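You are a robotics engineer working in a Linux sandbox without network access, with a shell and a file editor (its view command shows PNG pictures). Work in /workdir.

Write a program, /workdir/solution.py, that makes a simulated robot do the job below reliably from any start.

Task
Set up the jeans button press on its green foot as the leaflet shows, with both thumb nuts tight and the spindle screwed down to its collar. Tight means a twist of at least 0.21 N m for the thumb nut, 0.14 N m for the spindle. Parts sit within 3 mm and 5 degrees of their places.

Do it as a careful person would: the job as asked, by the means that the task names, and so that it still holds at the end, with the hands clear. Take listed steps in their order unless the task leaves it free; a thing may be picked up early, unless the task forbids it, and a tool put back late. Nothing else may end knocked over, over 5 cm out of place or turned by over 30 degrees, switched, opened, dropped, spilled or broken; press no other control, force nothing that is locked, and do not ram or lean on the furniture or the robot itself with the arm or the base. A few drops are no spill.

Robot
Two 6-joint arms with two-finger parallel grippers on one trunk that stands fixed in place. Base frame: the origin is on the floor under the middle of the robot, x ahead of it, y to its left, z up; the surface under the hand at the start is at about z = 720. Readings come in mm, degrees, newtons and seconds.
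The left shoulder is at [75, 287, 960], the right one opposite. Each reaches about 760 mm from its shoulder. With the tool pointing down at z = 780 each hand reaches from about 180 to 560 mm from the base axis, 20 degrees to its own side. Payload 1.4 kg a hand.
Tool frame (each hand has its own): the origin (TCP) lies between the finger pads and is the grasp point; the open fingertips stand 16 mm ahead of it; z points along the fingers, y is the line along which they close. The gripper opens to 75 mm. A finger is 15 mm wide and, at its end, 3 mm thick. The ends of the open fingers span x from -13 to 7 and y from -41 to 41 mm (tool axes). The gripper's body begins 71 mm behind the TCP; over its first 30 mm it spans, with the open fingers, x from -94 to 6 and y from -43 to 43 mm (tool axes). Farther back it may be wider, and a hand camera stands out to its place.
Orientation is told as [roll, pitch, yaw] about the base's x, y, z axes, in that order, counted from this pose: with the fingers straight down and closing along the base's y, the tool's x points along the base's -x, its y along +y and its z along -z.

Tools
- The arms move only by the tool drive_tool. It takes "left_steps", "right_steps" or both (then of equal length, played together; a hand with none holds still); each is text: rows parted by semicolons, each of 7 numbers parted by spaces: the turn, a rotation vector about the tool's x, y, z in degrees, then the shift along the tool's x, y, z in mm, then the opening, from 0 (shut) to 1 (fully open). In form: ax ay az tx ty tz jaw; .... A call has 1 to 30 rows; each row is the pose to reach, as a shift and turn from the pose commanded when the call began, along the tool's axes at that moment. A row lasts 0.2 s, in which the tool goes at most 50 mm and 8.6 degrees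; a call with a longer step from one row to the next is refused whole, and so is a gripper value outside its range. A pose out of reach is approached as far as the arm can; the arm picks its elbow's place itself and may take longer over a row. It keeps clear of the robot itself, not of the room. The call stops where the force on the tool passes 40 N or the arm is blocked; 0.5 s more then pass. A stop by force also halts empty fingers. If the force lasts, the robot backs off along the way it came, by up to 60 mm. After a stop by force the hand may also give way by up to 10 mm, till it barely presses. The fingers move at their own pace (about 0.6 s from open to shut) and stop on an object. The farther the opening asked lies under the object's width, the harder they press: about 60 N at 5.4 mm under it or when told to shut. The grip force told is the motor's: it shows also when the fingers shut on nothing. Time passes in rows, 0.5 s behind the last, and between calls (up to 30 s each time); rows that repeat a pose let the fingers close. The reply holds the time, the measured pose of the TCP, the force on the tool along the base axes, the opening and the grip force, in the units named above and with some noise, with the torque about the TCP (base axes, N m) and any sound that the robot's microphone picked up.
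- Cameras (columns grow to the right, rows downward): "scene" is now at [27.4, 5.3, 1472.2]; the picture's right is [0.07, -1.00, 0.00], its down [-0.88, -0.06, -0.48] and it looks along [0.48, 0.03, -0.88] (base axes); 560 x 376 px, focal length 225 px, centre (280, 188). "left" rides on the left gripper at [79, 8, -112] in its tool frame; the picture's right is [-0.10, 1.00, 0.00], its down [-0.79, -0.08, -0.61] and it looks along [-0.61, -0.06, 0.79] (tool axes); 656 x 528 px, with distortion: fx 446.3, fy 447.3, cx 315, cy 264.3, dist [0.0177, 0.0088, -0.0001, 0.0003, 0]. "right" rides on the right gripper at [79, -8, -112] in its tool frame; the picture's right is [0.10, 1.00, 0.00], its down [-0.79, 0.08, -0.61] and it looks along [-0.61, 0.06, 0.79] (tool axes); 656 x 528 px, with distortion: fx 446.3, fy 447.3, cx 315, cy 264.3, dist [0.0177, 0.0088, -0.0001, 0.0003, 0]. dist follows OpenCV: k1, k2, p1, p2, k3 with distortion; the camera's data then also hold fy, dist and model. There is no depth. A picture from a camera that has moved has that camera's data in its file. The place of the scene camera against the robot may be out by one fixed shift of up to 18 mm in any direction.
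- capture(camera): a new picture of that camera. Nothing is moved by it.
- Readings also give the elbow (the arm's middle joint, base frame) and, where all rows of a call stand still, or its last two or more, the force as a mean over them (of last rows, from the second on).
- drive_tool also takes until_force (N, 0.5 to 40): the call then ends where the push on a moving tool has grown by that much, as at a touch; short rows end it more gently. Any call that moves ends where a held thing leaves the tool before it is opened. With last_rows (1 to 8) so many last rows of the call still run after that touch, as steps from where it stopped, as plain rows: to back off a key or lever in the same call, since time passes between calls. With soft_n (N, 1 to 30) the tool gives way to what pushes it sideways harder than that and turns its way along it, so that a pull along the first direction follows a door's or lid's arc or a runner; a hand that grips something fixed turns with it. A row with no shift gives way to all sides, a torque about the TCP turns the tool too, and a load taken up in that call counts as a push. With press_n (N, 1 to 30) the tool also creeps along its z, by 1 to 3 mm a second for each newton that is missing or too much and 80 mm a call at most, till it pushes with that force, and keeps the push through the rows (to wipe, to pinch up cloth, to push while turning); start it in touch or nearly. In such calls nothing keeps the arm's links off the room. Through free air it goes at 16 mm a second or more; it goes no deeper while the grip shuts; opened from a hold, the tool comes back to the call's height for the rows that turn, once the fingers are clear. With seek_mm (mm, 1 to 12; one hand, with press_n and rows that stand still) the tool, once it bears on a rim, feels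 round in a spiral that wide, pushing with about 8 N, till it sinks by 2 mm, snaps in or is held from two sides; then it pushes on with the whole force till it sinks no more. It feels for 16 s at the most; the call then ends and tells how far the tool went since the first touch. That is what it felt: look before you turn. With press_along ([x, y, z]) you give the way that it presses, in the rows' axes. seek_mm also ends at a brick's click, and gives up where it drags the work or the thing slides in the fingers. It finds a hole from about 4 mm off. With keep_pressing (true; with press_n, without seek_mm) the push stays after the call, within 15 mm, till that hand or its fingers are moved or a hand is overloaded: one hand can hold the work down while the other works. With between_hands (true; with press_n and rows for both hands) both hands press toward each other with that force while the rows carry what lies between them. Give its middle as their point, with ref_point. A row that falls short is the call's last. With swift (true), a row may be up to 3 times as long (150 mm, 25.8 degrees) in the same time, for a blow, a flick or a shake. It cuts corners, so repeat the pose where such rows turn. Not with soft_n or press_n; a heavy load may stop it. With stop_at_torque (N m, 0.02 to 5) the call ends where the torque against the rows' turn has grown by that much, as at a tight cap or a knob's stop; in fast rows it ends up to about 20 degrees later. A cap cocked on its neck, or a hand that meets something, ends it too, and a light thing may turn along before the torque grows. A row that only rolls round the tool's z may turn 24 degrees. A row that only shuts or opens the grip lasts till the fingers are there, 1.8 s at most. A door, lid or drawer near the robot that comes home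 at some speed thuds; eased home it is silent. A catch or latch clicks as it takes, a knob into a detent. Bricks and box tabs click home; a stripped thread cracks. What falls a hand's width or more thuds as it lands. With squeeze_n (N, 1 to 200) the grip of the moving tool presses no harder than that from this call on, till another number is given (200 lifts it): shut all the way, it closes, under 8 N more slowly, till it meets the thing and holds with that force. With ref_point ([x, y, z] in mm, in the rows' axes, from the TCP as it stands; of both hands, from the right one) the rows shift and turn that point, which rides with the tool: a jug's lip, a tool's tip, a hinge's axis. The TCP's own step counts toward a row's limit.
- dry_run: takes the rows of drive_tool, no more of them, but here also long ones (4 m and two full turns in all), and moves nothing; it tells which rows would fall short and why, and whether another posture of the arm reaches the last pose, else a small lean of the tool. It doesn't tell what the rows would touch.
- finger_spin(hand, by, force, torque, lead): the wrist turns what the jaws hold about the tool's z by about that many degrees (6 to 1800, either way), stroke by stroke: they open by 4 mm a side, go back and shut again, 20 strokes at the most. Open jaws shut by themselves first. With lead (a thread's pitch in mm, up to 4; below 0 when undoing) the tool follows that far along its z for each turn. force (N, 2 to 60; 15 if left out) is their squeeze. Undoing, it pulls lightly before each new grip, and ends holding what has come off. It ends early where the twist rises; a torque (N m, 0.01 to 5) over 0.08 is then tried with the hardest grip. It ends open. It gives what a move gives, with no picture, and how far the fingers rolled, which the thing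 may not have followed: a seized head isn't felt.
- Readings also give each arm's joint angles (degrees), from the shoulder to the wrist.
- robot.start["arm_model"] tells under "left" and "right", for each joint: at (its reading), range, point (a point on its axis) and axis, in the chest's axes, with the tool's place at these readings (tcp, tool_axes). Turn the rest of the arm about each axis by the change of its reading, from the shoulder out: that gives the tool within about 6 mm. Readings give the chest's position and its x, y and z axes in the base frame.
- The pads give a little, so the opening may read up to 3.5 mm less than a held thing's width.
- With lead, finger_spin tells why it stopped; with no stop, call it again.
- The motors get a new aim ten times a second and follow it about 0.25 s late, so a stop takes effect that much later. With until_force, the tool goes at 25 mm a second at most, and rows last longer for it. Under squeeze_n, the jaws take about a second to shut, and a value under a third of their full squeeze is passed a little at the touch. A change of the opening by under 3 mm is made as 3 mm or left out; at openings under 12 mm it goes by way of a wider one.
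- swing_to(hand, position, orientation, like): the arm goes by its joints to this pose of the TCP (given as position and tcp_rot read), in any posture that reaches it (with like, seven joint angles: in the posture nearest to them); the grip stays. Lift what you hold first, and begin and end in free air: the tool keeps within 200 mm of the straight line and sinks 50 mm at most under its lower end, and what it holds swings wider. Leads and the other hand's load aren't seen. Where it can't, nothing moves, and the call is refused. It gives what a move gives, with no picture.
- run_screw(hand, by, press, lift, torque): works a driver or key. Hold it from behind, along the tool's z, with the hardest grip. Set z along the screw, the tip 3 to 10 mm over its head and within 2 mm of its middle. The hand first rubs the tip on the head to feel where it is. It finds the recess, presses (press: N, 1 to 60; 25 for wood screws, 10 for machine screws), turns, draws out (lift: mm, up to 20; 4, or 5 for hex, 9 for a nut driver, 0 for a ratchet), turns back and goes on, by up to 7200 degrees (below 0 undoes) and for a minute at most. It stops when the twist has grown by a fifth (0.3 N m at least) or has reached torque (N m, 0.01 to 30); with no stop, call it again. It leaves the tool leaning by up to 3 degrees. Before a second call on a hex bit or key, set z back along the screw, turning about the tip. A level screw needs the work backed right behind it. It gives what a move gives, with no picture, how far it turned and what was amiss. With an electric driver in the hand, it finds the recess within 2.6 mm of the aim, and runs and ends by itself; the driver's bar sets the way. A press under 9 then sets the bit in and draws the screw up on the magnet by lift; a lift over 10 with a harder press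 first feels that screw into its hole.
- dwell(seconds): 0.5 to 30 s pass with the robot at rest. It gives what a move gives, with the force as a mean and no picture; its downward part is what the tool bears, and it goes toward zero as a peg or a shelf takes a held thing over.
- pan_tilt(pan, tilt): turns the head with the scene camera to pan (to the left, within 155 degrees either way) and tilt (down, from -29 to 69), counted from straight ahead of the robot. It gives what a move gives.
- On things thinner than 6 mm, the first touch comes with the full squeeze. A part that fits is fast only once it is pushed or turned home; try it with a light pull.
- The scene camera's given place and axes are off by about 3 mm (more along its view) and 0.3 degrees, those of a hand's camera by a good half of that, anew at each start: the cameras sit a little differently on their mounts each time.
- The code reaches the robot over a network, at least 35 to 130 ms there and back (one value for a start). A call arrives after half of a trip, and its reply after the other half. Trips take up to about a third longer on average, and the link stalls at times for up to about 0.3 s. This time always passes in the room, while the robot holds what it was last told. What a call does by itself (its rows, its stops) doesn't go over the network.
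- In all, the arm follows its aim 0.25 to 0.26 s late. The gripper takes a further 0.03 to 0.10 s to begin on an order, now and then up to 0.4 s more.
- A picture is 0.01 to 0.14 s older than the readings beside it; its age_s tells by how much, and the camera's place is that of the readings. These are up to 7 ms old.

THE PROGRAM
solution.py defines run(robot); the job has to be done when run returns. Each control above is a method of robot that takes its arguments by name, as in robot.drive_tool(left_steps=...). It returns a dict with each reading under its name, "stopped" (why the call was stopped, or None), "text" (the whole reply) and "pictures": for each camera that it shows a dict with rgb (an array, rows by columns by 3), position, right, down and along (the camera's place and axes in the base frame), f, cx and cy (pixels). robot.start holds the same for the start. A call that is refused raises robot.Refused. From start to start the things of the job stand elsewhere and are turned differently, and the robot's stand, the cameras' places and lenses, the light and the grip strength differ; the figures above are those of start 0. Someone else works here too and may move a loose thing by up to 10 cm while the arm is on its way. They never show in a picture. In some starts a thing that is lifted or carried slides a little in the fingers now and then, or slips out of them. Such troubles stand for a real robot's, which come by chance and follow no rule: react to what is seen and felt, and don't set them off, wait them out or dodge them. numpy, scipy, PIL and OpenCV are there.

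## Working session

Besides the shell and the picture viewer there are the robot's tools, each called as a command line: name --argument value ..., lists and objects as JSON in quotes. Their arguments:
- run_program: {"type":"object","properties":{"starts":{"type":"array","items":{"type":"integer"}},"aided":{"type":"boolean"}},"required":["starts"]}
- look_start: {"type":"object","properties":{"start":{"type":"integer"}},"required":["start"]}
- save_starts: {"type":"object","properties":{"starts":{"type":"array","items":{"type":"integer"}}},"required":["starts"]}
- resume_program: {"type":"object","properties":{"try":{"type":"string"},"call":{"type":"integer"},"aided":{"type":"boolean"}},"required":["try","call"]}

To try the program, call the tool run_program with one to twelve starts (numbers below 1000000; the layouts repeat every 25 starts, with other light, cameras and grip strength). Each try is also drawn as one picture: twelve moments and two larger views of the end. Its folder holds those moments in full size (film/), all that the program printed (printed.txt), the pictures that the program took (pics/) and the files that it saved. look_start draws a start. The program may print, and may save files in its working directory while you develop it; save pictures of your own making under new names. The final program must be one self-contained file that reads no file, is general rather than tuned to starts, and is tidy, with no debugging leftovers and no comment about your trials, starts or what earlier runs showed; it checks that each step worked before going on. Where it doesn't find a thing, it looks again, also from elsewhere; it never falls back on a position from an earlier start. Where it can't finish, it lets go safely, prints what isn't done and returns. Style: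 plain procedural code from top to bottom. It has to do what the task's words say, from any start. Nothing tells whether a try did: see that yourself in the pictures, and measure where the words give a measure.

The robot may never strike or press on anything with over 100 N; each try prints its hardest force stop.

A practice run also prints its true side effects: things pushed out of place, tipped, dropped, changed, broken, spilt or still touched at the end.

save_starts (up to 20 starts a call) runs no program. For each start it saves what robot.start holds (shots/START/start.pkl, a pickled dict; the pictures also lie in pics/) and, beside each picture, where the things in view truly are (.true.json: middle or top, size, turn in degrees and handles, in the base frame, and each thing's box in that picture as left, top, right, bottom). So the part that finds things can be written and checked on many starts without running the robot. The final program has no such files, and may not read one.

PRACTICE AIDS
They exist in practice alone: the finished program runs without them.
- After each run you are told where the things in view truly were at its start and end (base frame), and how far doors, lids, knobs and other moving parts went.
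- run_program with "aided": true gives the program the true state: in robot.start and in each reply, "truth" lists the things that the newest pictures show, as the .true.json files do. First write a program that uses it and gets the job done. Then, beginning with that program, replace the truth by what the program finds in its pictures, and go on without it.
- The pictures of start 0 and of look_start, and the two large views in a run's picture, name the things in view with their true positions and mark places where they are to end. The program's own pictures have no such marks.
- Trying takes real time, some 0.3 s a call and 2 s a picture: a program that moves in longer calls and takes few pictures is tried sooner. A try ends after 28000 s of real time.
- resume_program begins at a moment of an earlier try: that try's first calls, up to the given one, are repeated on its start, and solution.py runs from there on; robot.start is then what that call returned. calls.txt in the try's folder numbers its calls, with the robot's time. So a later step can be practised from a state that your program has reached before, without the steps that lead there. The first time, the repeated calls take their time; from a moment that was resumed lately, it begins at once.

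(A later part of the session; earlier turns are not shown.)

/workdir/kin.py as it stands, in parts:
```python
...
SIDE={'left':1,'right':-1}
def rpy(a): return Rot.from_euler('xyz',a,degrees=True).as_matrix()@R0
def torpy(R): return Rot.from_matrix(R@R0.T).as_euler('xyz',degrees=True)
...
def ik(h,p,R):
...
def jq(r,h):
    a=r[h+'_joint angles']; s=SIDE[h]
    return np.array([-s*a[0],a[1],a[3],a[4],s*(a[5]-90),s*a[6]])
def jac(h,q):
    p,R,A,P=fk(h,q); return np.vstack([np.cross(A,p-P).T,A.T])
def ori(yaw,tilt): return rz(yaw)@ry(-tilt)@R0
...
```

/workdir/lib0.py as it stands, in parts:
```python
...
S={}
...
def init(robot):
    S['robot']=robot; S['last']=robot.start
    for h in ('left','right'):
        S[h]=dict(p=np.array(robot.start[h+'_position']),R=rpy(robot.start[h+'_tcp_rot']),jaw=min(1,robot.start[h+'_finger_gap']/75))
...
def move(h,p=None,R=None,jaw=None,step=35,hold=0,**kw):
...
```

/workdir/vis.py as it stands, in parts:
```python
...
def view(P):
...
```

View /workdir/start0/pics/000_scene.png

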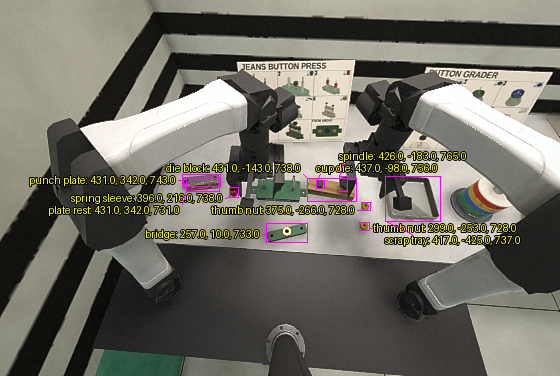

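```bash
cd /workdir && python3 -c "
import cv2,numpy as np
ims=[cv2.imread(f'runs/005_start0/pics/{n}_right.png')[::-1,::-1] for n in ('037','039','041','044')]
cv2.imwrite('v/a.png',np.vstack([np.hstack(ims[:2]),np.hstack(ims[2:])]))
"; cat e2.py
```

```text
def look(h,target,dist,pitch,yaw=0,tag=''):
    R=rpy([0,0,yaw])@R0.T@rpy([0,pitch,0])
    s=1 if h=='left' else -1
    cam=np.array([79,8*s,-112.]); al=np.array([-0.61,-0.06*s,0.79]); dn=np.array([-0.79,-0.08*s,-0.61])
    d=al-0.25*dn; d/=np.linalg.norm(d)
    p=np.array(target)-R@(cam+d*dist)
    move(h,p,R,hold=2)
    return cap(h,tag)
def run(robot):
    init(robot)
    r=move('right',[300,-380,1020])
    move('left',[480,20,900],rpy([0,-45,0]));cap('left')
    move('left',[540,20,860],rpy([0,-45,0]));cap('left')
    move('left',[480,20,900],rpy([0,-45,0]))
    F=[435,65,760]
    look('left',F,260,0,0)
    look('left',F,260,15,0)
    look('left',F,260,-25,0)
    look('left',F,260,0,45)
    look('left',F,260,0,-60)
    look('left',[431,342,745],260,0,0)
    look('left',[431,342,745],190,0,0)
    look('left',[431,342,745],190,-25,0)
    look('left',[431,342,745],190,-40,0)
    look('left',[396,216,745],240,0,0)
    look('left',[396,216,745],180,0,0)
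    move('left',[300,380,1020],R0)
    look('right',[431,-143,765],260,0,0)
    look('right',[431,-143,765],210,0,0)
    look('right',[431,-143,765],210,-25,0)
    look('right',[431,-143,765],210,-40,0)
    look('right',[375,-266,730],240,0,0)
    look('right',[375,-266,730],170,0,0)
    look('right',[375,-266,730],180,-30,0)
    move('right',[300,-100,900],R0)
    look('right',[257,10,735],240,0,20)
    look('right',[257,10,735],180,0,20)
    look('right',[257,10,735],180,-20,20)
    dump()
```

View /workdir/v/a.png

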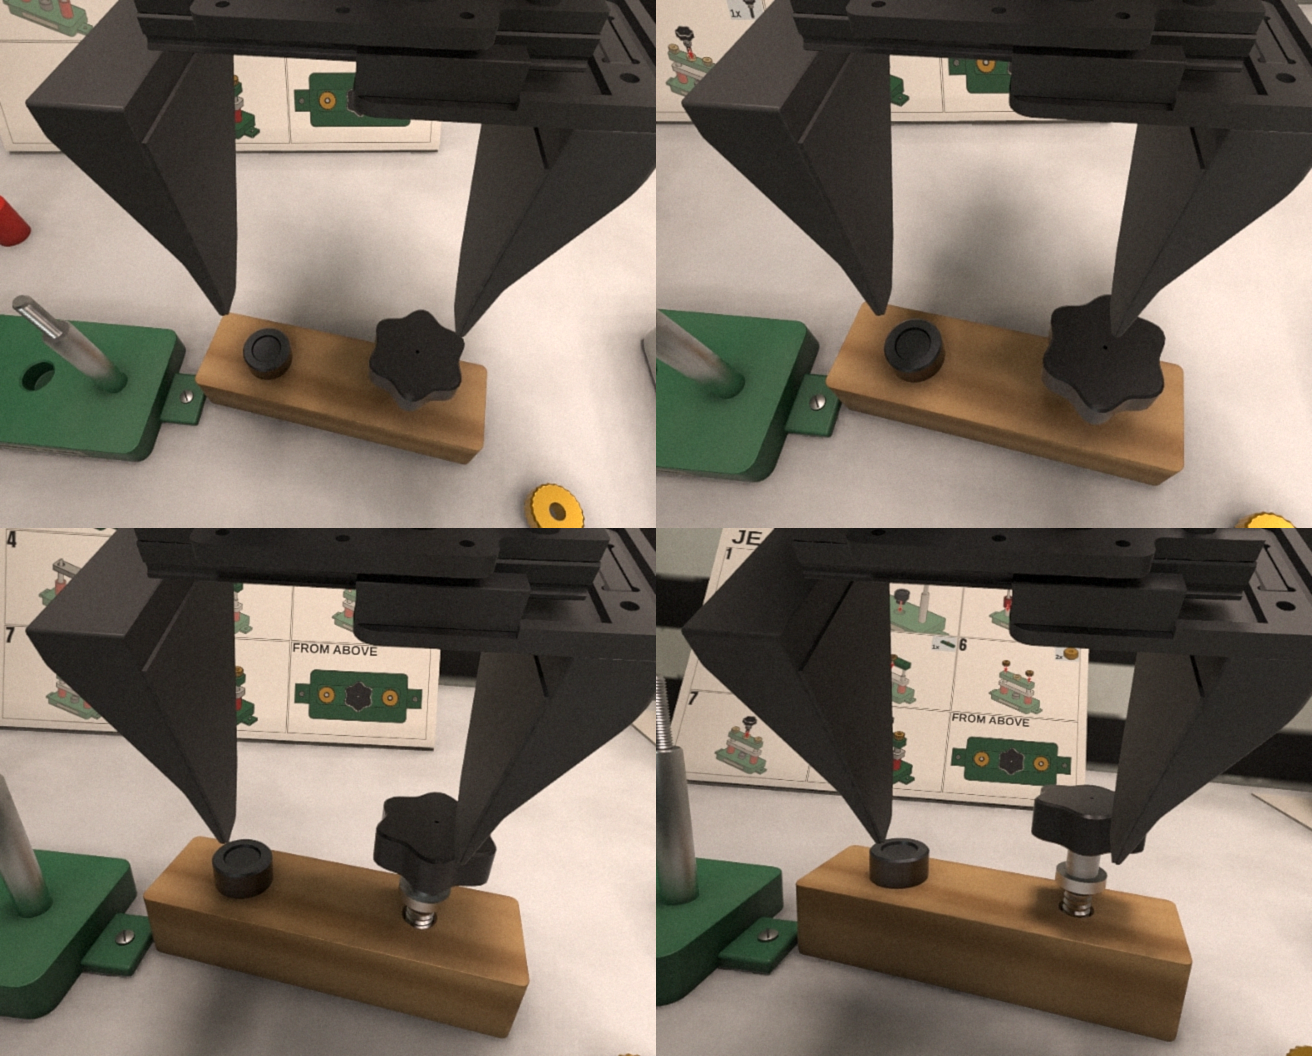

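```bash
cd /workdir && python3 -c "
import cv2,numpy as np
g=lambda n:cv2.imread(f'runs/005_start0/pics/{n}.png')[::-1,::-1]
a=cv2.resize(g('044_right')[240:420,340:520],None,fx=3.5,fy=3.5,interpolation=cv2.INTER_CUBIC)
b=cv2.resize(g('051_right')[260:440,250:430],None,fx=3.5,fy=3.5,interpolation=cv2.INTER_CUBIC)
c=cv2.resize(g('006_left'),(782,630))
cv2.imwrite('v/a.png',np.hstack([a,b,c]))
"
```

```text
(no output)
```

View /workdir/v/a.png

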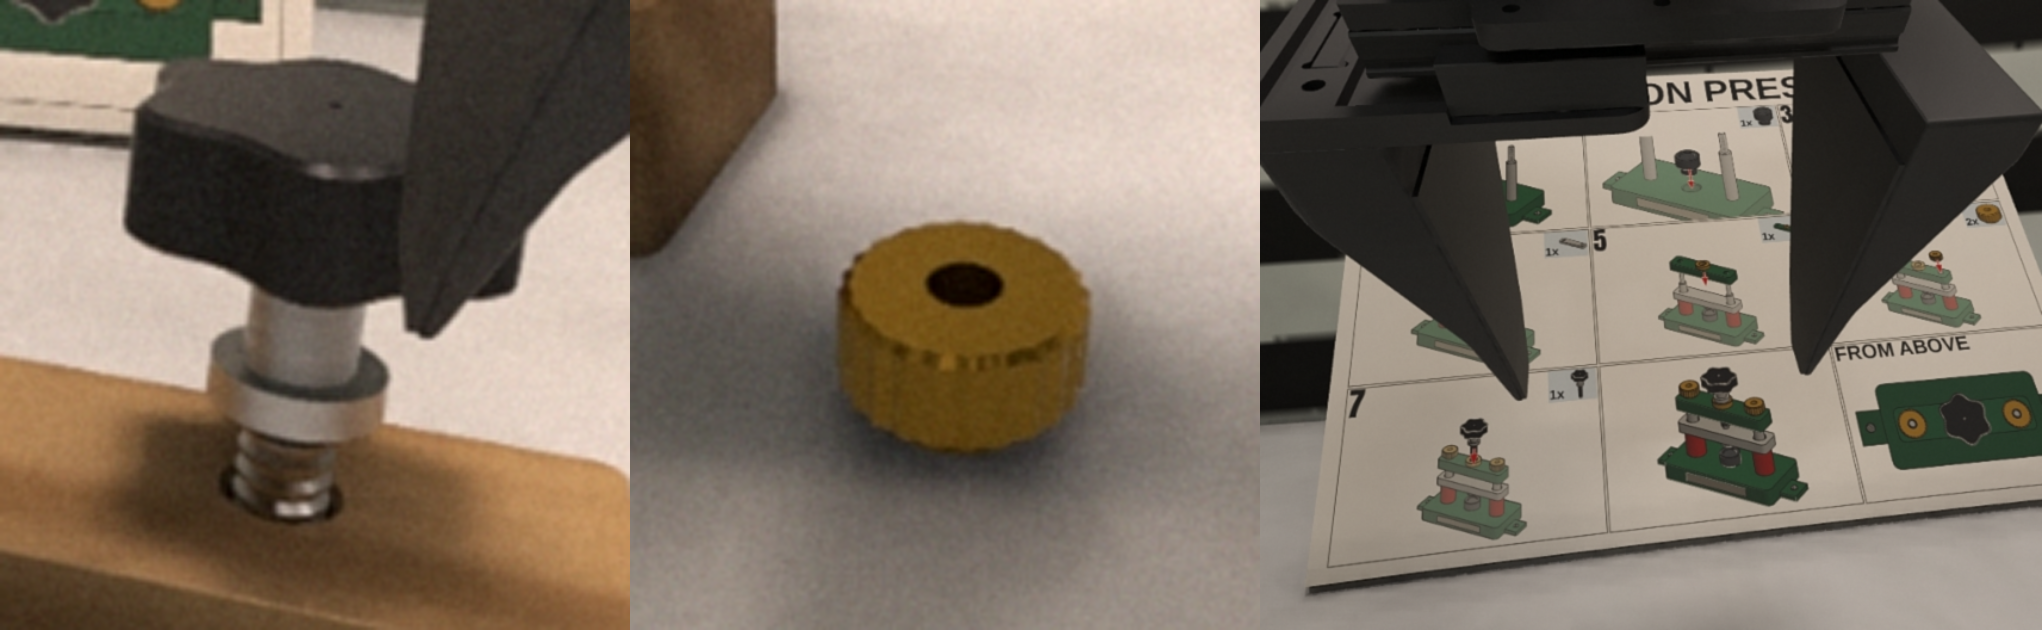

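```bash
cd /workdir && cat e5.py; cat t7.py; cut -c1-200 runs/008_start0/printed.txt | head -70; cat t3.py t4.py
```

```text
def st(h,qc,hold=0,tag=''):
    p,R,_,_=fk(h,qc); r=move(h,p,R,hold=hold); r.pop('truth',None); r['qc']=qc.copy(); LOG.append((tag,h,r)); return r
def run(robot):
    init(robot); h='left'
    move('right',[270,-420,1010],R0)
    q0=ik(h,np.array([440,80,900.]),ori(-20,20)); p,R,_,_=fk(h,q0)
    robot.swing_to(hand=h,position=list(p),orientation=list(torpy(R))); S[h].update(p=p,R=R)
    st(h,q0,3,'init')
    q=q0.copy()
    for d in [0.2]*10+[-0.2]*16+[0.1]*22:
        q=q+d; st(h,q,0,'all')
    for k in range(3): st(h,q,4,'wait')
    for d in [3,-3,1.5,-1.5,-5,5]:
        q=q+d; st(h,q,0,'big'); st(h,q,0,'w');st(h,q,3,'w')
    dump()
from cal import *
np.set_printoptions(precision=2,suppress=True,linewidth=200)
C=calib(3); D=pickle.load(open('footfits.pkl','rb'))
for o,r,d in zip(C['obs'],C['res'],D[(3,'left')]+D[(3,'right')]):
    if np.abs(r[:3]).max()>2.5: print(o[0],o[1].round(1),(o[1]-d['q']),r,round(d['share'],2))
from geo import *
items=[];g=G0
for s in (0,3,5,7):
  L=[(c,r) for t,c,r in pickle.load(open(f'runs/007_start{s}/log.pkl','rb')) if t=='foot']
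  for h,r in L[::3]:
    V=hand_view(r,h); m=foot(G0); x,y,a=FOOT[s]
    T=inv(V['cam'])@pose(rz(a+90),[x,y,720]); sc,T=coarse(V,m,T,'green',80,(-6,0,6))
    F=fit(V,m,T,[30,30,30,8,8,8],(20,14,10,6,4,3,2))
    if F['share']>0.55: items.append([V,F['T']])
print(len(items))
for i in range(6): g=refine(foot,g,'hx hy r h ex ey eh pr ph sr sh hr'.split(),items,[30,30,30,8,8,8],(4,3))
ims=[]
for it in (items[4],items[13],items[25],items[70]):
    V=it[0]; F=fit(V,foot(g),it[2],[30,30,30,8,8,8],(3,2)); ims.append(draw(V,[F],2,(110,0,530,290)))
cv2.imwrite('v/a.png',np.vstack([np.hstack(ims[:2]),np.hstack(ims[2:])]))
from geo import *
D={}
for s in (0,3,5,7):
  L=[(c,r) for t,c,r in pickle.load(open(f'runs/007_start{s}/log.pkl','rb')) if t=='foot']
  for h,r in L:
    V=hand_view(r,h); m=foot(G0); x,y,a=FOOT[s]
    T=inv(V['cam'])@pose(rz(a+90),[x,y,720]); sc,T=coarse(V,m,T,'green',80,(-6,0,6))
    F=fit(V,m,T,[30,30,30,8,8,8],(20,14,10,6,4,3,2))
    D.setdefault((s,h),[]).append(dict(T=F['T'],info=F['info'],share=F['share'],cam=V['cam'],mount=V['mount'],tool=V['tool'],q=jq(r,h),cmd=r['cmd'],F=r[h+'_wrist_force'],Tq=r[h+'_torque']))
for k,v in D.items(): print(k,np.round(np.sort([x['share'] for x in v])[:6],2),np.std([untwist(inv(v[0]['mount'])@x['mount']) for x in v],0).round(2),np.median([np.sqrt(np.diag(np.linalg.inv(x['info'])))*.4 for x in v],0).round(2))
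pickle.dump(D,open('footfits.pkl','wb'))
```

```bash
cd /workdir && python3 -c "
from kin import *
np.set_printoptions(precision=2,suppress=True,linewidth=200)
L=pickle.load(open('runs/008_start0/log.pkl','rb'))
q0=L[0][2]['qc']; r0=jq(L[0][2],'left')
for i,(t,h,r) in enumerate(L):
    if i<30 or i>48: print(t,(r['qc']-q0)[0].round(1),r['qc']-jq(r,h),r['left_wrist_force'],r['left_torque'])
"
```

```text
init 0.0 [ 0.06  0.31 -0.17 -0.24  0.45 -0.28] [-4.5, 2.7, -0.5] [-0.06, 0.03, 0.02]
all 0.2 [ 0.16  0.51 -0.07 -0.04  0.65  0.02] [0.8, -0.5, 2.2] [-0.01, 0.04, 0.03]
all 0.4 [0.16 0.71 0.13 0.16 0.55 0.12] [-1.1, 0.7, 0.2] [-0.1, -0.04, -0.1]
all 0.6 [0.26 0.51 0.33 0.06 0.55 0.12] [-3.1, 0.6, 0.7] [-0.03, -0.01, -0.07]
all 0.8 [ 0.26  0.41  0.43 -0.14  0.45  0.32] [-3.6, 3.2, -0.7] [-0.1, -0.06, -0.06]
all 1.0 [0.26 0.61 0.53 0.06 0.55 0.42] [-0.3, -0.1, 0.6] [-0.06, -0.01, -0.05]
all 1.2 [0.36 0.71 0.53 0.26 0.55 0.62] [2.9, -2.8, 2.4] [0.0, 0.02, -0.02]
all 1.4 [0.16 0.61 0.43 0.16 0.55 0.32] [-2.0, 0.5, 2.3] [-0.01, 0.07, -0.01]
all 1.6 [0.36 0.61 0.53 0.26 0.45 0.42] [3.8, -2.9, 1.3] [-0.05, 0.04, -0.07]
all 1.8 [0.36 0.71 0.23 0.36 0.45 0.42] [-3.8, 2.2, -0.4] [-0.07, -0.05, -0.1]
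all 2.0 [0.26 0.81 0.03 0.56 0.45 0.42] [-3.0, 0.1, 1.8] [0.0, -0.07, -0.06]
all 1.8 [ 0.06  0.51 -0.17  0.16  0.25  0.12] [1.4, -0.5, 1.3] [-0.01, -0.01, -0.05]
all 1.6 [-0.04  0.31 -0.27 -0.04  0.05 -0.08] [-2.8, 1.3, 0.0] [-0.01, 0.03, -0.04]
all 1.4 [-0.14  0.11 -0.37 -0.04 -0.15 -0.18] [-2.1, 0.6, -0.1] [-0.01, 0.01, 0.01]
all 1.2 [-0.14 -0.09 -0.57 -0.24 -0.25 -0.28] [0.6, 1.0, 0.5] [0.02, 0.02, 0.07]
all 1.0 [-0.34 -0.19 -0.47 -0.14 -0.45 -0.38] [-3.3, 2.0, -2.4] [-0.02, -0.04, 0.03]
all 0.8 [-0.14 -0.39 -0.47 -0.14 -0.65 -0.58] [-0.8, 1.4, -0.9] [0.07, 0.01, 0.03]
all 0.6 [-0.24 -0.59 -0.57 -0.14 -0.65 -0.48] [-3.2, 3.3, -1.5] [-0.01, -0.01, 0.0]
all 0.4 [-0.04 -0.79 -0.47 -0.34 -0.65 -0.58] [2.9, -1.9, -1.5] [-0.02, 0.05, 0.06]
all 0.2 [-0.14 -0.89 -0.47 -0.14 -0.85 -0.68] [-2.1, 1.4, -1.9] [-0.01, -0.03, 0.02]
all 0.0 [-0.14 -0.89 -0.37 -0.34 -0.75 -0.28] [2.4, -0.2, -0.9] [0.03, -0.03, 0.1]
all -0.2 [-0.04 -0.89 -0.47 -0.14 -0.65 -0.58] [2.5, -1.1, -0.5] [0.07, 0.02, 0.07]
all -0.4 [-0.14 -1.09 -0.57 -0.34 -0.95 -0.68] [0.0, 1.2, -2.6] [0.05, -0.02, 0.04]
all -0.6 [-0.34 -1.29 -0.07 -0.54 -0.55 -0.38] [-0.6, 0.5, -1.4] [0.05, -0.05, 0.1]
all -0.8 [-0.24 -1.09 -0.27 -0.44 -0.55 -0.48] [-2.7, 0.8, -2.8] [-0.02, -0.02, 0.06]
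all -1.0 [-0.24 -1.09 -0.37 -0.54 -0.65 -0.58] [5.8, -2.0, 0.4] [0.14, 0.07, 0.05]
all -1.2 [-0.14 -0.89 -0.57 -0.44 -0.55 -0.48] [3.1, -2.4, -1.8] [0.06, 0.08, -0.02]
all -1.1 [-0.14 -0.79 -0.47 -0.14 -0.35 -0.28] [4.6, -3.1, -0.3] [0.08, 0.07, 0.02]
all -1.0 [-0.04 -0.69 -0.37  0.06 -0.15 -0.18] [3.7, -3.5, -0.3] [0.06, 0.05, 0.03]
all -0.9 [ 0.06 -0.59 -0.27  0.06 -0.15 -0.08] [0.8, -0.7, -0.7] [0.05, -0.01, 0.02]
wait 1.0 [0.16 0.81 0.03 0.26 0.65 0.32] [0.1, -0.6, 1.2] [-0.01, 0.01, -0.01]
wait 1.0 [0.06 0.81 0.03 0.26 0.55 0.32] [0.8, -1.3, 1.5] [-0.03, 0.03, -0.02]
wait 1.0 [0.06 0.81 0.03 0.26 0.55 0.32] [0.3, 0.1, 1.0] [-0.05, 0.03, -0.05]
big 4.0 [0.26 0.91 0.63 0.46 0.95 0.52] [-4.2, 0.6, 3.1] [-0.02, -0.07, 0.01]
w 4.0 [0.26 0.91 0.63 0.46 0.95 0.52] [0.1, -1.5, 2.6] [-0.01, 0.05, -0.06]
w 4.0 [0.26 0.91 0.63 0.46 0.95 0.52] [0.4, -0.6, 2.3] [-0.01, 0.03, -0.04]
big 1.0 [-0.24 -1.29  0.13 -1.44 -0.65 -0.38] [-1.2, 1.0, -3.4] [0.04, -0.03, 0.01]
w 1.0 [-0.24 -1.19  0.13 -1.44 -0.65 -0.28] [0.3, 0.3, -1.7] [0.05, 0.01, 0.06]
w 1.0 [-0.24 -1.19  0.13 -1.44 -0.65 -0.28] [0.4, -0.7, -1.3] [0.08, 0.01, 0.05]
big 2.5 [ 0.16  0.21  0.83 -0.14  0.35  0.62] [-2.0, 0.5, 0.1] [0.0, -0.07, 0.0]
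w 2.5 [ 0.16  0.21  0.73 -0.04  0.35  0.62] [1.0, -0.9, 0.6] [-0.03, -0.02, -0.03]
w 2.5 [ 0.16  0.21  0.73 -0.04  0.35  0.62] [0.9, -1.4, -0.1] [-0.02, 0.02, -0.03]
big 1.0 [-0.34 -0.89 -0.57 -0.34 -0.55 -0.38] [-1.5, 0.7, -1.4] [0.05, -0.02, 0.0]
w 1.0 [-0.34 -0.89 -0.57 -0.34 -0.45 -0.38] [2.1, -0.9, -1.2] [0.05, 0.01, 0.04]
w 1.0 [-0.34 -0.89 -0.57 -0.34 -0.45 -0.38] [2.2, -1.4, -0.7] [0.06, 0.01, 0.06]
big -4.0 [-0.44 -0.79 -0.17 -0.84 -0.45 -0.18] [5.3, -4.0, 0.4] [0.06, 0.05, 0.09]
w -4.0 [-0.44 -0.79 -0.17 -0.84 -0.55 -0.18] [1.4, -1.0, -0.8] [0.02, 0.02, 0.08]
w -4.0 [-0.44 -0.79 -0.17 -0.84 -0.55 -0.18] [1.2, -0.2, -1.5] [0.06, 0.02, 0.07]
big 1.0 [-0.04  0.31  1.03  0.16  1.05  0.72] [1.5, -1.1, 2.3] [-0.02, 0.02, -0.09]
w 1.0 [-0.04  0.31  1.03  0.16  1.05  0.82] [0.6, 0.0, 1.1] [-0.05, -0.01, -0.06]
w 1.0 [-0.14  0.31  1.03  0.16  1.05  0.82] [-0.1, -0.2, 0.7] [-0.06, 0.02, -0.05]
```

```bash
cd /workdir && cat > t9.py <<'E'
from kin import *
np.set_printoptions(precision=2,suppress=True,linewidth=200)
for s in (0,3,5,7):
  for h in SIDE:
    L=[r for t,c,r in pickle.load(open(f'runs/007_start{s}/log.pkl','rb')) if t=='foot' and c==h]
    lag=[];tau=[];dq=[];qp=None
    for r in L:
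        q=jq(r,h); qc=ik(h,*r['cmd']); J=jac(h,q)
        t=J[:3].T@np.array(r[h+'_wrist_force'])*1e-3+J[3:].T@r[h+'_torque']
        if qp is not None: lag.append(qc-q); tau.append(t); dq.append(q-qp)
        qp=q
    lag,tau,dq=map(np.array,(lag,tau,dq))
    print(s,h,'Nm/deg',-(lag*tau).sum(0)/(lag*lag).sum(0),'corr',np.array([np.corrcoef(lag[:,j],tau[:,j])[0,1] for j in range(6)]))
    sg=np.sign(dq); print('    f',np.array([np.polyfit(sg[:,j],lag[:,j],1) for j in range(6)]).T.ravel(),'res',np.array([np.std(lag[:,j]-np.polyval(np.polyfit(sg[:,j],lag[:,j],1),sg[:,j])) for j in range(6)]))
r=L[0]; print({k:v for k,v in r['pictures'][h].items() if k!='rgb'}); print(r['text'])
E
python3 t9.py
```

```text
0 left Nm/deg [ 0.49 -0.84  2.19 -2.09  0.02  0.15] corr [-0.45  0.75 -0.72  0.7  -0.08 -0.33]
    f [ 0.23  0.67  0.53  0.41  0.58  0.39  0.05  0.11 -0.26  0.07 -0.02 -0.03] res [0.17 0.45 0.39 0.35 0.14 0.27]
0 right Nm/deg [ 0.78 -0.66  1.72 -1.55 -0.06  0.21] corr [-0.47  0.82 -0.83  0.74  0.35 -0.5 ]
    f [ 0.23  0.99  0.73  0.66  0.61  0.41  0.04  0.11 -0.37  0.23  0.02 -0.09] res [0.17 0.32 0.55 0.31 0.14 0.2 ]
3 left Nm/deg [ 0.59 -0.62  2.06 -1.49  0.04  0.06] corr [-0.47  0.62 -0.78  0.59 -0.19 -0.11]
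    f [ 0.2   0.86  0.54  0.56  0.55  0.47  0.09 -0.01 -0.25  0.03 -0.09 -0.07] res [0.1  0.31 0.44 0.25 0.13 0.14]
3 right Nm/deg [ 0.6  -0.85  1.43 -1.34  0.    0.36] corr [-0.27  0.64 -0.66  0.59 -0.02 -0.54]
    f [ 0.2   0.85  0.57  0.64  0.54  0.4  -0.08  0.25 -0.47  0.31  0.04 -0.02] res [0.11 0.52 0.72 0.65 0.21 0.12]
5 left Nm/deg [ 0.95 -0.81  2.38 -2.01 -0.02  0.23] corr [-0.56  0.65 -0.77  0.67  0.07 -0.43]
    f [ 0.16  0.9   0.6   0.59  0.5   0.46  0.01  0.01 -0.3   0.17  0.04  0.01] res [0.08 0.3  0.47 0.29 0.14 0.15]
5 right Nm/deg [ 0.66 -0.71  2.25 -2.   -0.01  0.24] corr [-0.46  0.66 -0.84  0.73  0.02 -0.5 ]
    f [ 0.2   0.86  0.68  0.52  0.52  0.47 -0.09  0.   -0.19  0.11  0.03  0.05] res [0.09 0.23 0.25 0.22 0.17 0.14]
7 left Nm/deg [ 0.35 -0.7   2.84 -1.36  0.03  0.19] corr [-0.37  0.73 -0.81  0.49 -0.13 -0.44]
    f [ 0.21  0.62  0.47  0.39  0.4   0.4   0.08  0.01 -0.11  0.05  0.01  0.  ] res [0.1  0.49 0.28 0.25 0.11 0.14]
7 right Nm/deg [ 0.66 -0.52  2.46 -1.92  0.04  0.16] corr [-0.57  0.62 -0.79  0.54 -0.18 -0.28]
    f [ 0.25  0.99  0.65  0.42  0.6   0.39 -0.03 -0.08 -0.12  0.08 -0.01  0.07] res [0.11 0.22 0.4  0.3  0.2  0.15]
{'position': array([207.1, 152.1, 981.9]), 'right': array([0.5 , 0.86, 0.07]), 'down': array([ 0.46, -0.34,  0.82]), 'along': array([ 0.73, -0.38, -0.57]), 'f': 446.3, 'cx': 315.0, 'cy': 264.3, 'fy': 447.3, 'dist': array([ 0.02,  0.01, -0.  ,  0.  ,  0.  ]), 'model': 'radial', 'age_s': 0.044}
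time_s: 60.8
left_position: [271.8, 419.1, 1003.5]
left_tcp_rot: [-0.5, 0.9, 0.2]
left_wrist_force: [1.0, -0.5, -2.0]
left_torque: [0.01, -0.01, 0.07]
left_finger_gap: 75.0
left_gripper_force: 0.0
left_joint angles: [-25.1, 3.2, 0.0, 96.1, 81.7, 89.9, -24.9]
left_elbow: [91.9, 315.1, 1224.1]
right_position: [304.6, 102.7, 897.8]
right_tcp_rot: [6.2, -16.9, -37.3]
right_wrist_force: [-3.9, -6.7, -1.5]
right_torque: [0.03, -0.02, 0.09]
right_finger_gap: 75.0
right_gripper_force: 0.0
right_joint angles: [59.7, 42.0, 0.0, 64.9, 68.8, 107.5, 95.4]
right_elbow: [159.2, -130.2, 1156.1]
right joints allow a turn about the tool's z of: [20.0, -220.0]
chest position: [0.1, 0.1, 960.0]
chest axes: [[1.0, 0.0, 0.0], [0.0, 1.0, 0.0], [0.0, 0.0, 1.0]]
head pan, tilt: [6.8, 62.3]
```

```bash
cd /workdir && cat > e7.py <<'E'
def pr(tag,r,h='left'):
    a=S[h]; qc=ik(h,a['p'],a['R'])
    P(tag,'t',r['time_s'],'cmd',a['p'].round(1),'p',r[h+'_position'],'rot',r[h+'_tcp_rot'],'lag',(qc-jq(r,h)).round(1),'F',r[h+'_wrist_force'],'T',r[h+'_torque'],r['stopped'])
import builtins
P=builtins.print
def print(*a): pass
def run(robot):
    np.set_printoptions(precision=2,suppress=True,linewidth=200)
    init(robot); h='left'; R=ori(10,20)
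    def sw(p,R):
        r=robot.swing_to(hand=h,position=list(map(float,p)),orientation=list(torpy(R))); S[h].update(p=np.array(p,float),R=R); return r
    move(h,[330,330,900],R,0)
    pr('sw',sw([320,330,800],R)); pr('zero',move(h))
    pr('sw',sw([320,330,790],R)); pr('zero',move(h))
    pr('sw',sw([320,330,793],R)); pr('zero',move(h))
    for z in list(range(760,690,-6))+[700,712,724,736,750,770]:
        pr('z',move(h,[320,330,z]))
    r=move(h,[320,330,700],step=5,until_force=6); pr('until',r); P(r['text'][:300])
    S[h].update(p=np.array(r['left_position']),R=rpy(r['left_tcp_rot']))
    pr('zero',move(h)); pr('up',move(h,S[h]['p']+[0,0,40]))
    pr('sw',sw([320,330,790],R)); pr('down',move(h,[320,330,745]))
    r=move(h,hold=10,press_n=8,press_along=list(R.T@[0,0,-1.])); pr('press',r); P(r['text'][:300])
    pr('zero',move(h)); pr('up',move(h,S[h]['p']+[0,0,40]))
E
cat kin.py lib0.py e7.py > solution.py
```

```text
(no output)
```

run_program --starts '[0]' --aided true

```text
start 0: the program ran to its end; ended at 34 s after 33 calls; force stops 1, the hardest at 40 N; side effects: none; picture: runs/010_start0/film.png
truly, at the start (base frame, mm): cup die middle [437.0, -98.0, 756.0], turned -97.0 degrees; punch plate middle [431.0, 342.0, 743.0], turned -79.0 degrees; bridge middle [257.0, 10.0, 733.0], turned 108.0 degrees; spring sleeve middle [541.0, 149.0, 738.0], turned 28.0 degrees; spring sleeve middle [396.0, 216.0, 738.0], turned -64.0 degrees; thumb nut middle [375.0, -266.0, 728.0], turned -21.0 degrees; thumb nut middle [299.0, -253.0, 728.0], turned 111.0 degrees; spindle middle [426.0, -183.0, 765.0], turned -97.0 degrees; die block middle [431.0, -143.0, 738.0], turned -97.0 degrees; scrap tray middle [417.0, -425.0, 737.0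], turned -90.0 degrees; plate rest middle [431.0, 342.0, 731.0], turned -79.0 degrees
truly, at the end (base frame, mm): cup die middle [437.0, -98.0, 756.0], turned -97.0 degrees; punch plate middle [431.0, 342.0, 743.0], turned -79.0 degrees; bridge middle [257.0, 10.0, 733.0], turned 108.0 degrees; spring sleeve middle [541.0, 149.0, 738.0], turned 28.0 degrees; spring sleeve middle [396.0, 216.0, 738.0], turned -64.0 degrees; thumb nut middle [375.0, -266.0, 728.0], turned -21.0 degrees; thumb nut middle [299.0, -253.0, 728.0], turned 111.0 degrees; spindle middle [426.0, -183.0, 765.0], turned -97.0 degrees; plate rest middle [431.0, 342.0, 731.0], turned -79.0 degrees; die block middle [431.0, -143.0, 738.0], turned -97.0 degrees; scrap tray middle [417.0, -425.0, 737.0], turned -90.0 degrees
, 330.7, 754.8] rot [0.7, -19.6, 10.0] lag [ 0.3  4.9  0.8 -6.2 -0.8 -0.3] F [2.7, -0.3, -4.4] T [0.03, -0.11, 0.03] None
z t 21.8 cmd [320. 330. 750.] p [315.3, 330.1, 767.2] rot [0.8, -19.0, 10.0] lag [ 0.3  4.6  0.7 -6.5 -0.8 -0.3] F [0.0, -0.7, -4.2] T [0.05, -0.09, 0.02] None
z t 22.6 cmd [320. 330. 770.] p [317.3, 329.5, 788.8] rot [0.8, -19.2, 9.8] lag [ 0.6  4.3  1.6 -6.8 -0.9 -0.3] F [0.7, 0.6, -4.1] T [0.03, -0.13, -0.02] None
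until t 25.8 cmd [320. 330. 700.] p [323.1, 331.6, 739.4] rot [0.7, -20.1, 10.0] lag [  0.2  10.7   0.8 -11.5  -0.8  -0.2] F [0.2, 0.1, 0.2] T [0.0, 0.04, 0.0] stopped in row 13 (left hand): the force on the tool changed by as much as was asked; the commanded pose now lies on the row's line, as far along as the tool got
time_s: 25.8
left_position: [323.1, 331.6, 739.4]
left_tcp_rot: [0.7, -20.1, 10.0]
left_wrist_force: [0.2, 0.1, 0.2]
left_torque: [0.0, 0.04, 0.0]
left_finger_gap: 0.0
left_gripper_force: 0.0
left_joint angles: [-6.2, 20.8, 0.0, 147.0, -7.8, 92.0, 3.6]
left_elbow: [173.0, 311.9, 1206.8]
right_positi
zero t 26.6 cmd [323.1 331.6 739.4] p [323.0, 331.5, 739.3] rot [0.7, -20.1, 10.0] lag [-0.  -0.1  0.   0.   0.  -0. ] F [-0.3, -0.7, 1.2] T [0.02, -0.04, -0.02] None
up t 27.7 cmd [323.1 331.6 779.4] p [316.8, 330.8, 774.3] rot [0.7, -19.0, 10.1] lag [-0.  -0.8 -0.7  0.4  0.  -0. ] F [0.0, -1.6, -5.1] T [0.0, -0.08, 0.02] None
sw t 28.5 cmd [320. 330. 790.] p [316.0, 330.1, 785.4] rot [0.5, -19.3, 9.9] lag [ 0.2 -0.8 -0.5  0.6 -0.5 -0.1] F [-0.7, 0.0, -1.9] T [0.08, -0.03, 0.04] None
down t 29.5 cmd [320. 330. 745.] p [323.0, 331.0, 748.2] rot [0.4, -20.6, 9.9] lag [ 0.2  0.6  0.3 -0.4 -0.5 -0.1] F [0.1, -0.9, 1.4] T [-0.01, 0.08, 0.0] None
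press t 32.4 cmd [320. 330. 745.] p [322.3, 331.1, 738.3] rot [0.4, -20.3, 9.9] lag [ 0.1 -2.   0.1  2.2 -0.5  0. ] F [-2.4, -0.3, 11.8] T [0.01, 0.23, 0.05] None
time_s: 32.4
left_position: [322.3, 331.1, 738.3]
left_tcp_rot: [0.4, -20.3, 9.9]
left_wrist_force: [-2.4, -0.3, 11.8]
left_mean force: [-1.48, -0.35, 10.05]
left_torque: [0.01, 0.23, 0.05]
left_finger_gap: 0.0
left_gripper_force: 0.1
left_joint angles: [-6.3, 20.8, 0.0, 147.5, -8.6, 91.7, 3.4]
left
zero t 33.2 cmd [320. 330. 745.] p [322.3, 331.1, 738.3] rot [0.4, -20.3, 9.9] lag [ 0.1 -2.   0.1  2.2 -0.5  0. ] F [-2.5, -1.4, 11.8] T [0.02, 0.18, 0.04] None
up t 34.2 cmd [320. 330. 785.] p [313.7, 328.9, 765.6] rot [0.5, -19.0, 9.8] lag [ 0.4 -4.  -1.7  4.8 -0.6 -0.2] F [2.5, -0.3, -4.1] T [0.07, -0.1, -0.06] None
```

```bash
cd /workdir && head -26 runs/010_start0/printed.txt | cut -c1-260
```

```text
sw t 3.3 cmd [320. 330. 800.] p [325.3, 331.3, 804.6] rot [0.5, -20.9, 10.0] lag [ 0.3  0.5  0.8 -0.4 -0.7 -0.3] F [-0.3, -1.0, 3.0] T [0.04, 0.08, 0.08] None
zero t 4.1 cmd [320. 330. 800.] p [325.1, 331.4, 804.6] rot [0.6, -20.8, 10.1] lag [ 0.3  0.5  0.8 -0.4 -0.8 -0.3] F [0.6, -1.1, 1.8] T [-0.02, 0.07, 0.07] None
sw t 5.0 cmd [320. 330. 790.] p [322.1, 330.8, 792.6] rot [0.6, -20.2, 10.0] lag [ 0.3  0.3  0.6 -0.7 -0.8 -0.3] F [-0.3, -1.2, 2.0] T [0.05, 0.13, 0.01] None
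zero t 5.8 cmd [320. 330. 790.] p [322.0, 330.8, 792.6] rot [0.6, -20.2, 10.0] lag [ 0.3  0.3  0.6 -0.7 -0.7 -0.3] F [0.5, -0.6, 2.1] T [0.06, 0.08, 0.07] None
sw t 6.6 cmd [320. 330. 793.] p [321.9, 330.8, 793.0] rot [0.6, -20.2, 10.0] lag [ 0.3 -0.2  0.3  0.1 -0.7 -0.3] F [0.3, 0.2, -1.1] T [0.02, -0.02, 0.06] None
zero t 7.4 cmd [320. 330. 793.] p [321.9, 330.8, 792.9] rot [0.6, -20.1, 10.0] lag [ 0.3 -0.2  0.3  0.1 -0.7 -0.3] F [1.4, -0.1, -0.3] T [0.03, 0.0, 0.06] None
z t 8.2 cmd [320. 330. 760.] p [324.1, 330.0, 764.9] rot [0.6, -20.3, 9.8] lag [ 0.6  0.6  0.9 -1.3 -0.8 -0.3] F [0.2, 1.0, 2.4] T [0.05, 0.09, -0.02] None
z t 9.1 cmd [320. 330. 754.] p [323.3, 330.6, 759.1] rot [0.6, -20.2, 9.9] lag [ 0.4  0.8  0.9 -1.6 -0.7 -0.3] F [0.9, 0.0, 2.2] T [0.07, 0.07, 0.03] None
z t 9.9 cmd [320. 330. 748.] p [322.5, 330.5, 752.2] rot [0.6, -20.2, 9.9] lag [ 0.4  0.8  0.6 -1.3 -0.7 -0.3] F [1.5, 0.1, 1.9] T [0.02, 0.12, 0.01] None
z t 10.8 cmd [320. 330. 742.] p [322.2, 330.0, 746.0] rot [0.6, -20.2, 9.9] lag [ 0.5  0.8  0.5 -1.2 -0.7 -0.3] F [0.5, 0.1, 3.0] T [0.05, 0.08, -0.01] None
z t 11.6 cmd [320. 330. 736.] p [322.6, 330.9, 739.9] rot [0.6, -20.2, 10.0] lag [ 0.3  0.7  0.5 -1.2 -0.7 -0.2] F [0.7, 0.2, 3.1] T [0.07, 0.09, 0.02] None
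z t 12.5 cmd [320. 330. 730.] p [322.8, 330.6, 738.5] rot [0.6, -20.3, 9.9] lag [ 0.4  2.   0.5 -2.3 -0.8 -0.3] F [-4.0, 1.0, 13.2] T [-0.05, 0.12, 0.02] None
z t 13.3 cmd [320. 330. 724.] p [322.6, 331.2, 737.6] rot [0.6, -20.3, 10.0] lag [ 0.2  3.5  0.6 -3.8 -0.7 -0.2] F [-4.0, 0.5, 21.2] T [-0.12, 0.26, 0.0] None
z t 14.1 cmd [320. 330. 718.] p [322.8, 330.7, 736.3] rot [0.6, -20.2, 9.9] lag [ 0.3  4.9  0.6 -5.3 -0.7 -0.2] F [-8.0, -0.1, 32.4] T [-0.15, 0.44, -0.01] None
z t 15.1 cmd [320. 330. 712.] p [319.8, 331.3, 738.4] rot [0.8, -19.4, 10.0] lag [ 0.2  7.2  0.9 -8.8 -0.9 -0.2] F [-1.5, -2.0, 7.3] T [-0.07, 0.12, 0.03] stopped in row 1 (left hand): the force on the tool passed its limit at 40 N (the readings are from after
z t 16.0 cmd [320. 330. 706.] p [319.9, 331.5, 737.4] rot [0.8, -19.4, 10.0] lag [  0.2   8.6   0.8 -10.1  -0.8  -0.2] F [-5.6, -1.6, 19.5] T [-0.01, 0.12, 0.02] None
z t 16.8 cmd [320. 330. 700.] p [320.1, 331.2, 736.8] rot [0.8, -19.4, 10.0] lag [  0.3  10.2   0.7 -11.6  -0.9  -0.2] F [-8.4, -0.9, 30.6] T [-0.11, 0.45, -0.08] None
z t 17.6 cmd [320. 330. 694.] p [318.1, 331.4, 733.6] rot [0.8, -18.9, 10.0] lag [  0.2  11.2   0.5 -12.9  -0.8  -0.2] F [-8.2, -2.2, 35.3] T [-0.07, 0.25, 0.01] None
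z t 18.4 cmd [320. 330. 700.] p [320.1, 331.2, 736.6] rot [0.8, -19.3, 10.0] lag [  0.2  10.1   0.8 -11.7  -0.8  -0.2] F [-7.7, -1.9, 29.6] T [-0.01, 0.35, 0.01] None
z t 19.3 cmd [320. 330. 712.] p [320.1, 330.8, 738.2] rot [0.8, -19.3, 9.9] lag [ 0.3  7.1  1.  -8.8 -0.9 -0.2] F [-1.8, -0.8, 11.8] T [0.06, 0.19, 0.04] None
z t 20.1 cmd [320. 330. 724.] p [319.0, 331.1, 741.5] rot [0.7, -19.2, 10.0] lag [ 0.2  4.7  1.  -6.5 -0.8 -0.2] F [1.5, -0.2, -4.3] T [0.0, -0.05, 0.0] None
z t 20.9 cmd [320. 330. 736.] p [319.2, 330.7, 754.8] rot [0.7, -19.6, 10.0] lag [ 0.3  4.9  0.8 -6.2 -0.8 -0.3] F [2.7, -0.3, -4.4] T [0.03, -0.11, 0.03] None
z t 21.8 cmd [320. 330. 750.] p [315.3, 330.1, 767.2] rot [0.8, -19.0, 10.0] lag [ 0.3  4.6  0.7 -6.5 -0.8 -0.3] F [0.0, -0.7, -4.2] T [0.05, -0.09, 0.02] None
z t 22.6 cmd [320. 330. 770.] p [317.3, 329.5, 788.8] rot [0.8, -19.2, 9.8] lag [ 0.6  4.3  1.6 -6.8 -0.9 -0.3] F [0.7, 0.6, -4.1] T [0.03, -0.13, -0.02] None
until t 25.8 cmd [320. 330. 700.] p [323.1, 331.6, 739.4] rot [0.7, -20.1, 10.0] lag [  0.2  10.7   0.8 -11.5  -0.8  -0.2] F [0.2, 0.1, 0.2] T [0.0, 0.04, 0.0] stopped in row 13 (left hand): the force on the tool changed by as much as was asked; the commanded 
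time_s: 25.8
```

```bash
cd /workdir
cat > t10.py <<'E'
from vis import *
ims=[]
for s in (0,3,5,8):
    L=pickle.load(open(f'runs/006_start{s}/log.pkl','rb')); r=L[1][2]; V=view(r['pictures']['scene'])
    t=V['tint']; m=np.dstack([t['wood'],t['green']+t['brass'],t['red']+t['brass']]).clip(0,1)*255
    a=np.clip(V['rgb'][:,:,::-1],0,255)
    ims.append(np.hstack([a[70:290,90:480],m[70:290,90:480]]))
cv2.imwrite('v/a.png',cv2.resize(np.vstack(ims).astype(np.uint8),None,fx=1.8,fy=1.8,interpolation=cv2.INTER_CUBIC))
E
python3 t10.py
```

```text
(no output)
```

View /workdir/v/a.png

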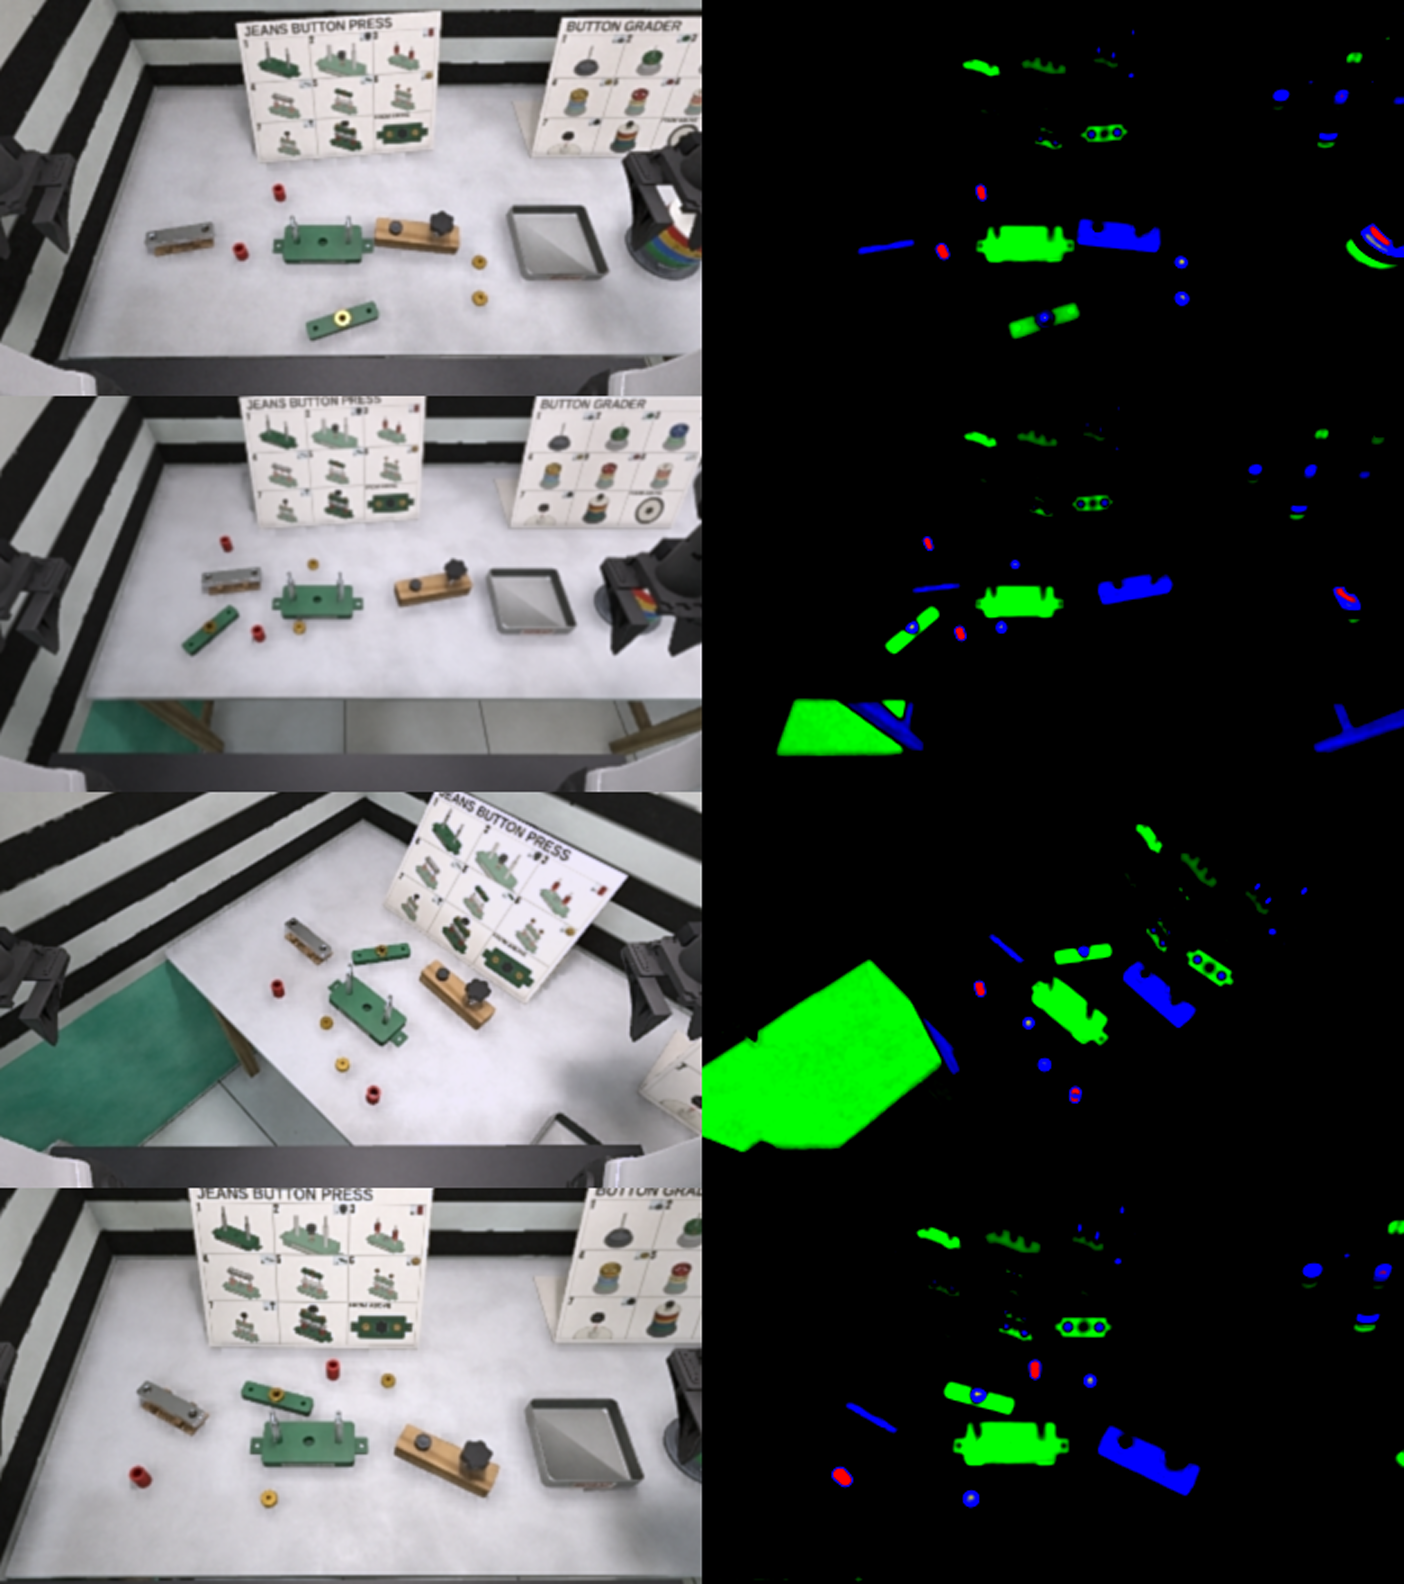

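```bash
cd /workdir && python3 -c "
import cv2,numpy as np
g=lambda n:cv2.imread(f'runs/005_start0/pics/{n}.png')[::-1,::-1]
ims=[cv2.resize(g(n)[250:500,110:560],None,fx=1.6,fy=1.6,interpolation=cv2.INTER_CUBIC) for n in ('023_left','026_left','028_left','059_right')]
cv2.imwrite('v/a.png',np.vstack([np.hstack(ims[:2]),np.hstack(ims[2:])]))
"; ls runs/009_start0/pics | grep png
```

```text
000_left.png
000_right.png
000_scene.png
005_right.png
007_right.png
010_right.png
012_right.png
015_right.png
018_right.png
020_right.png
023_right.png
```

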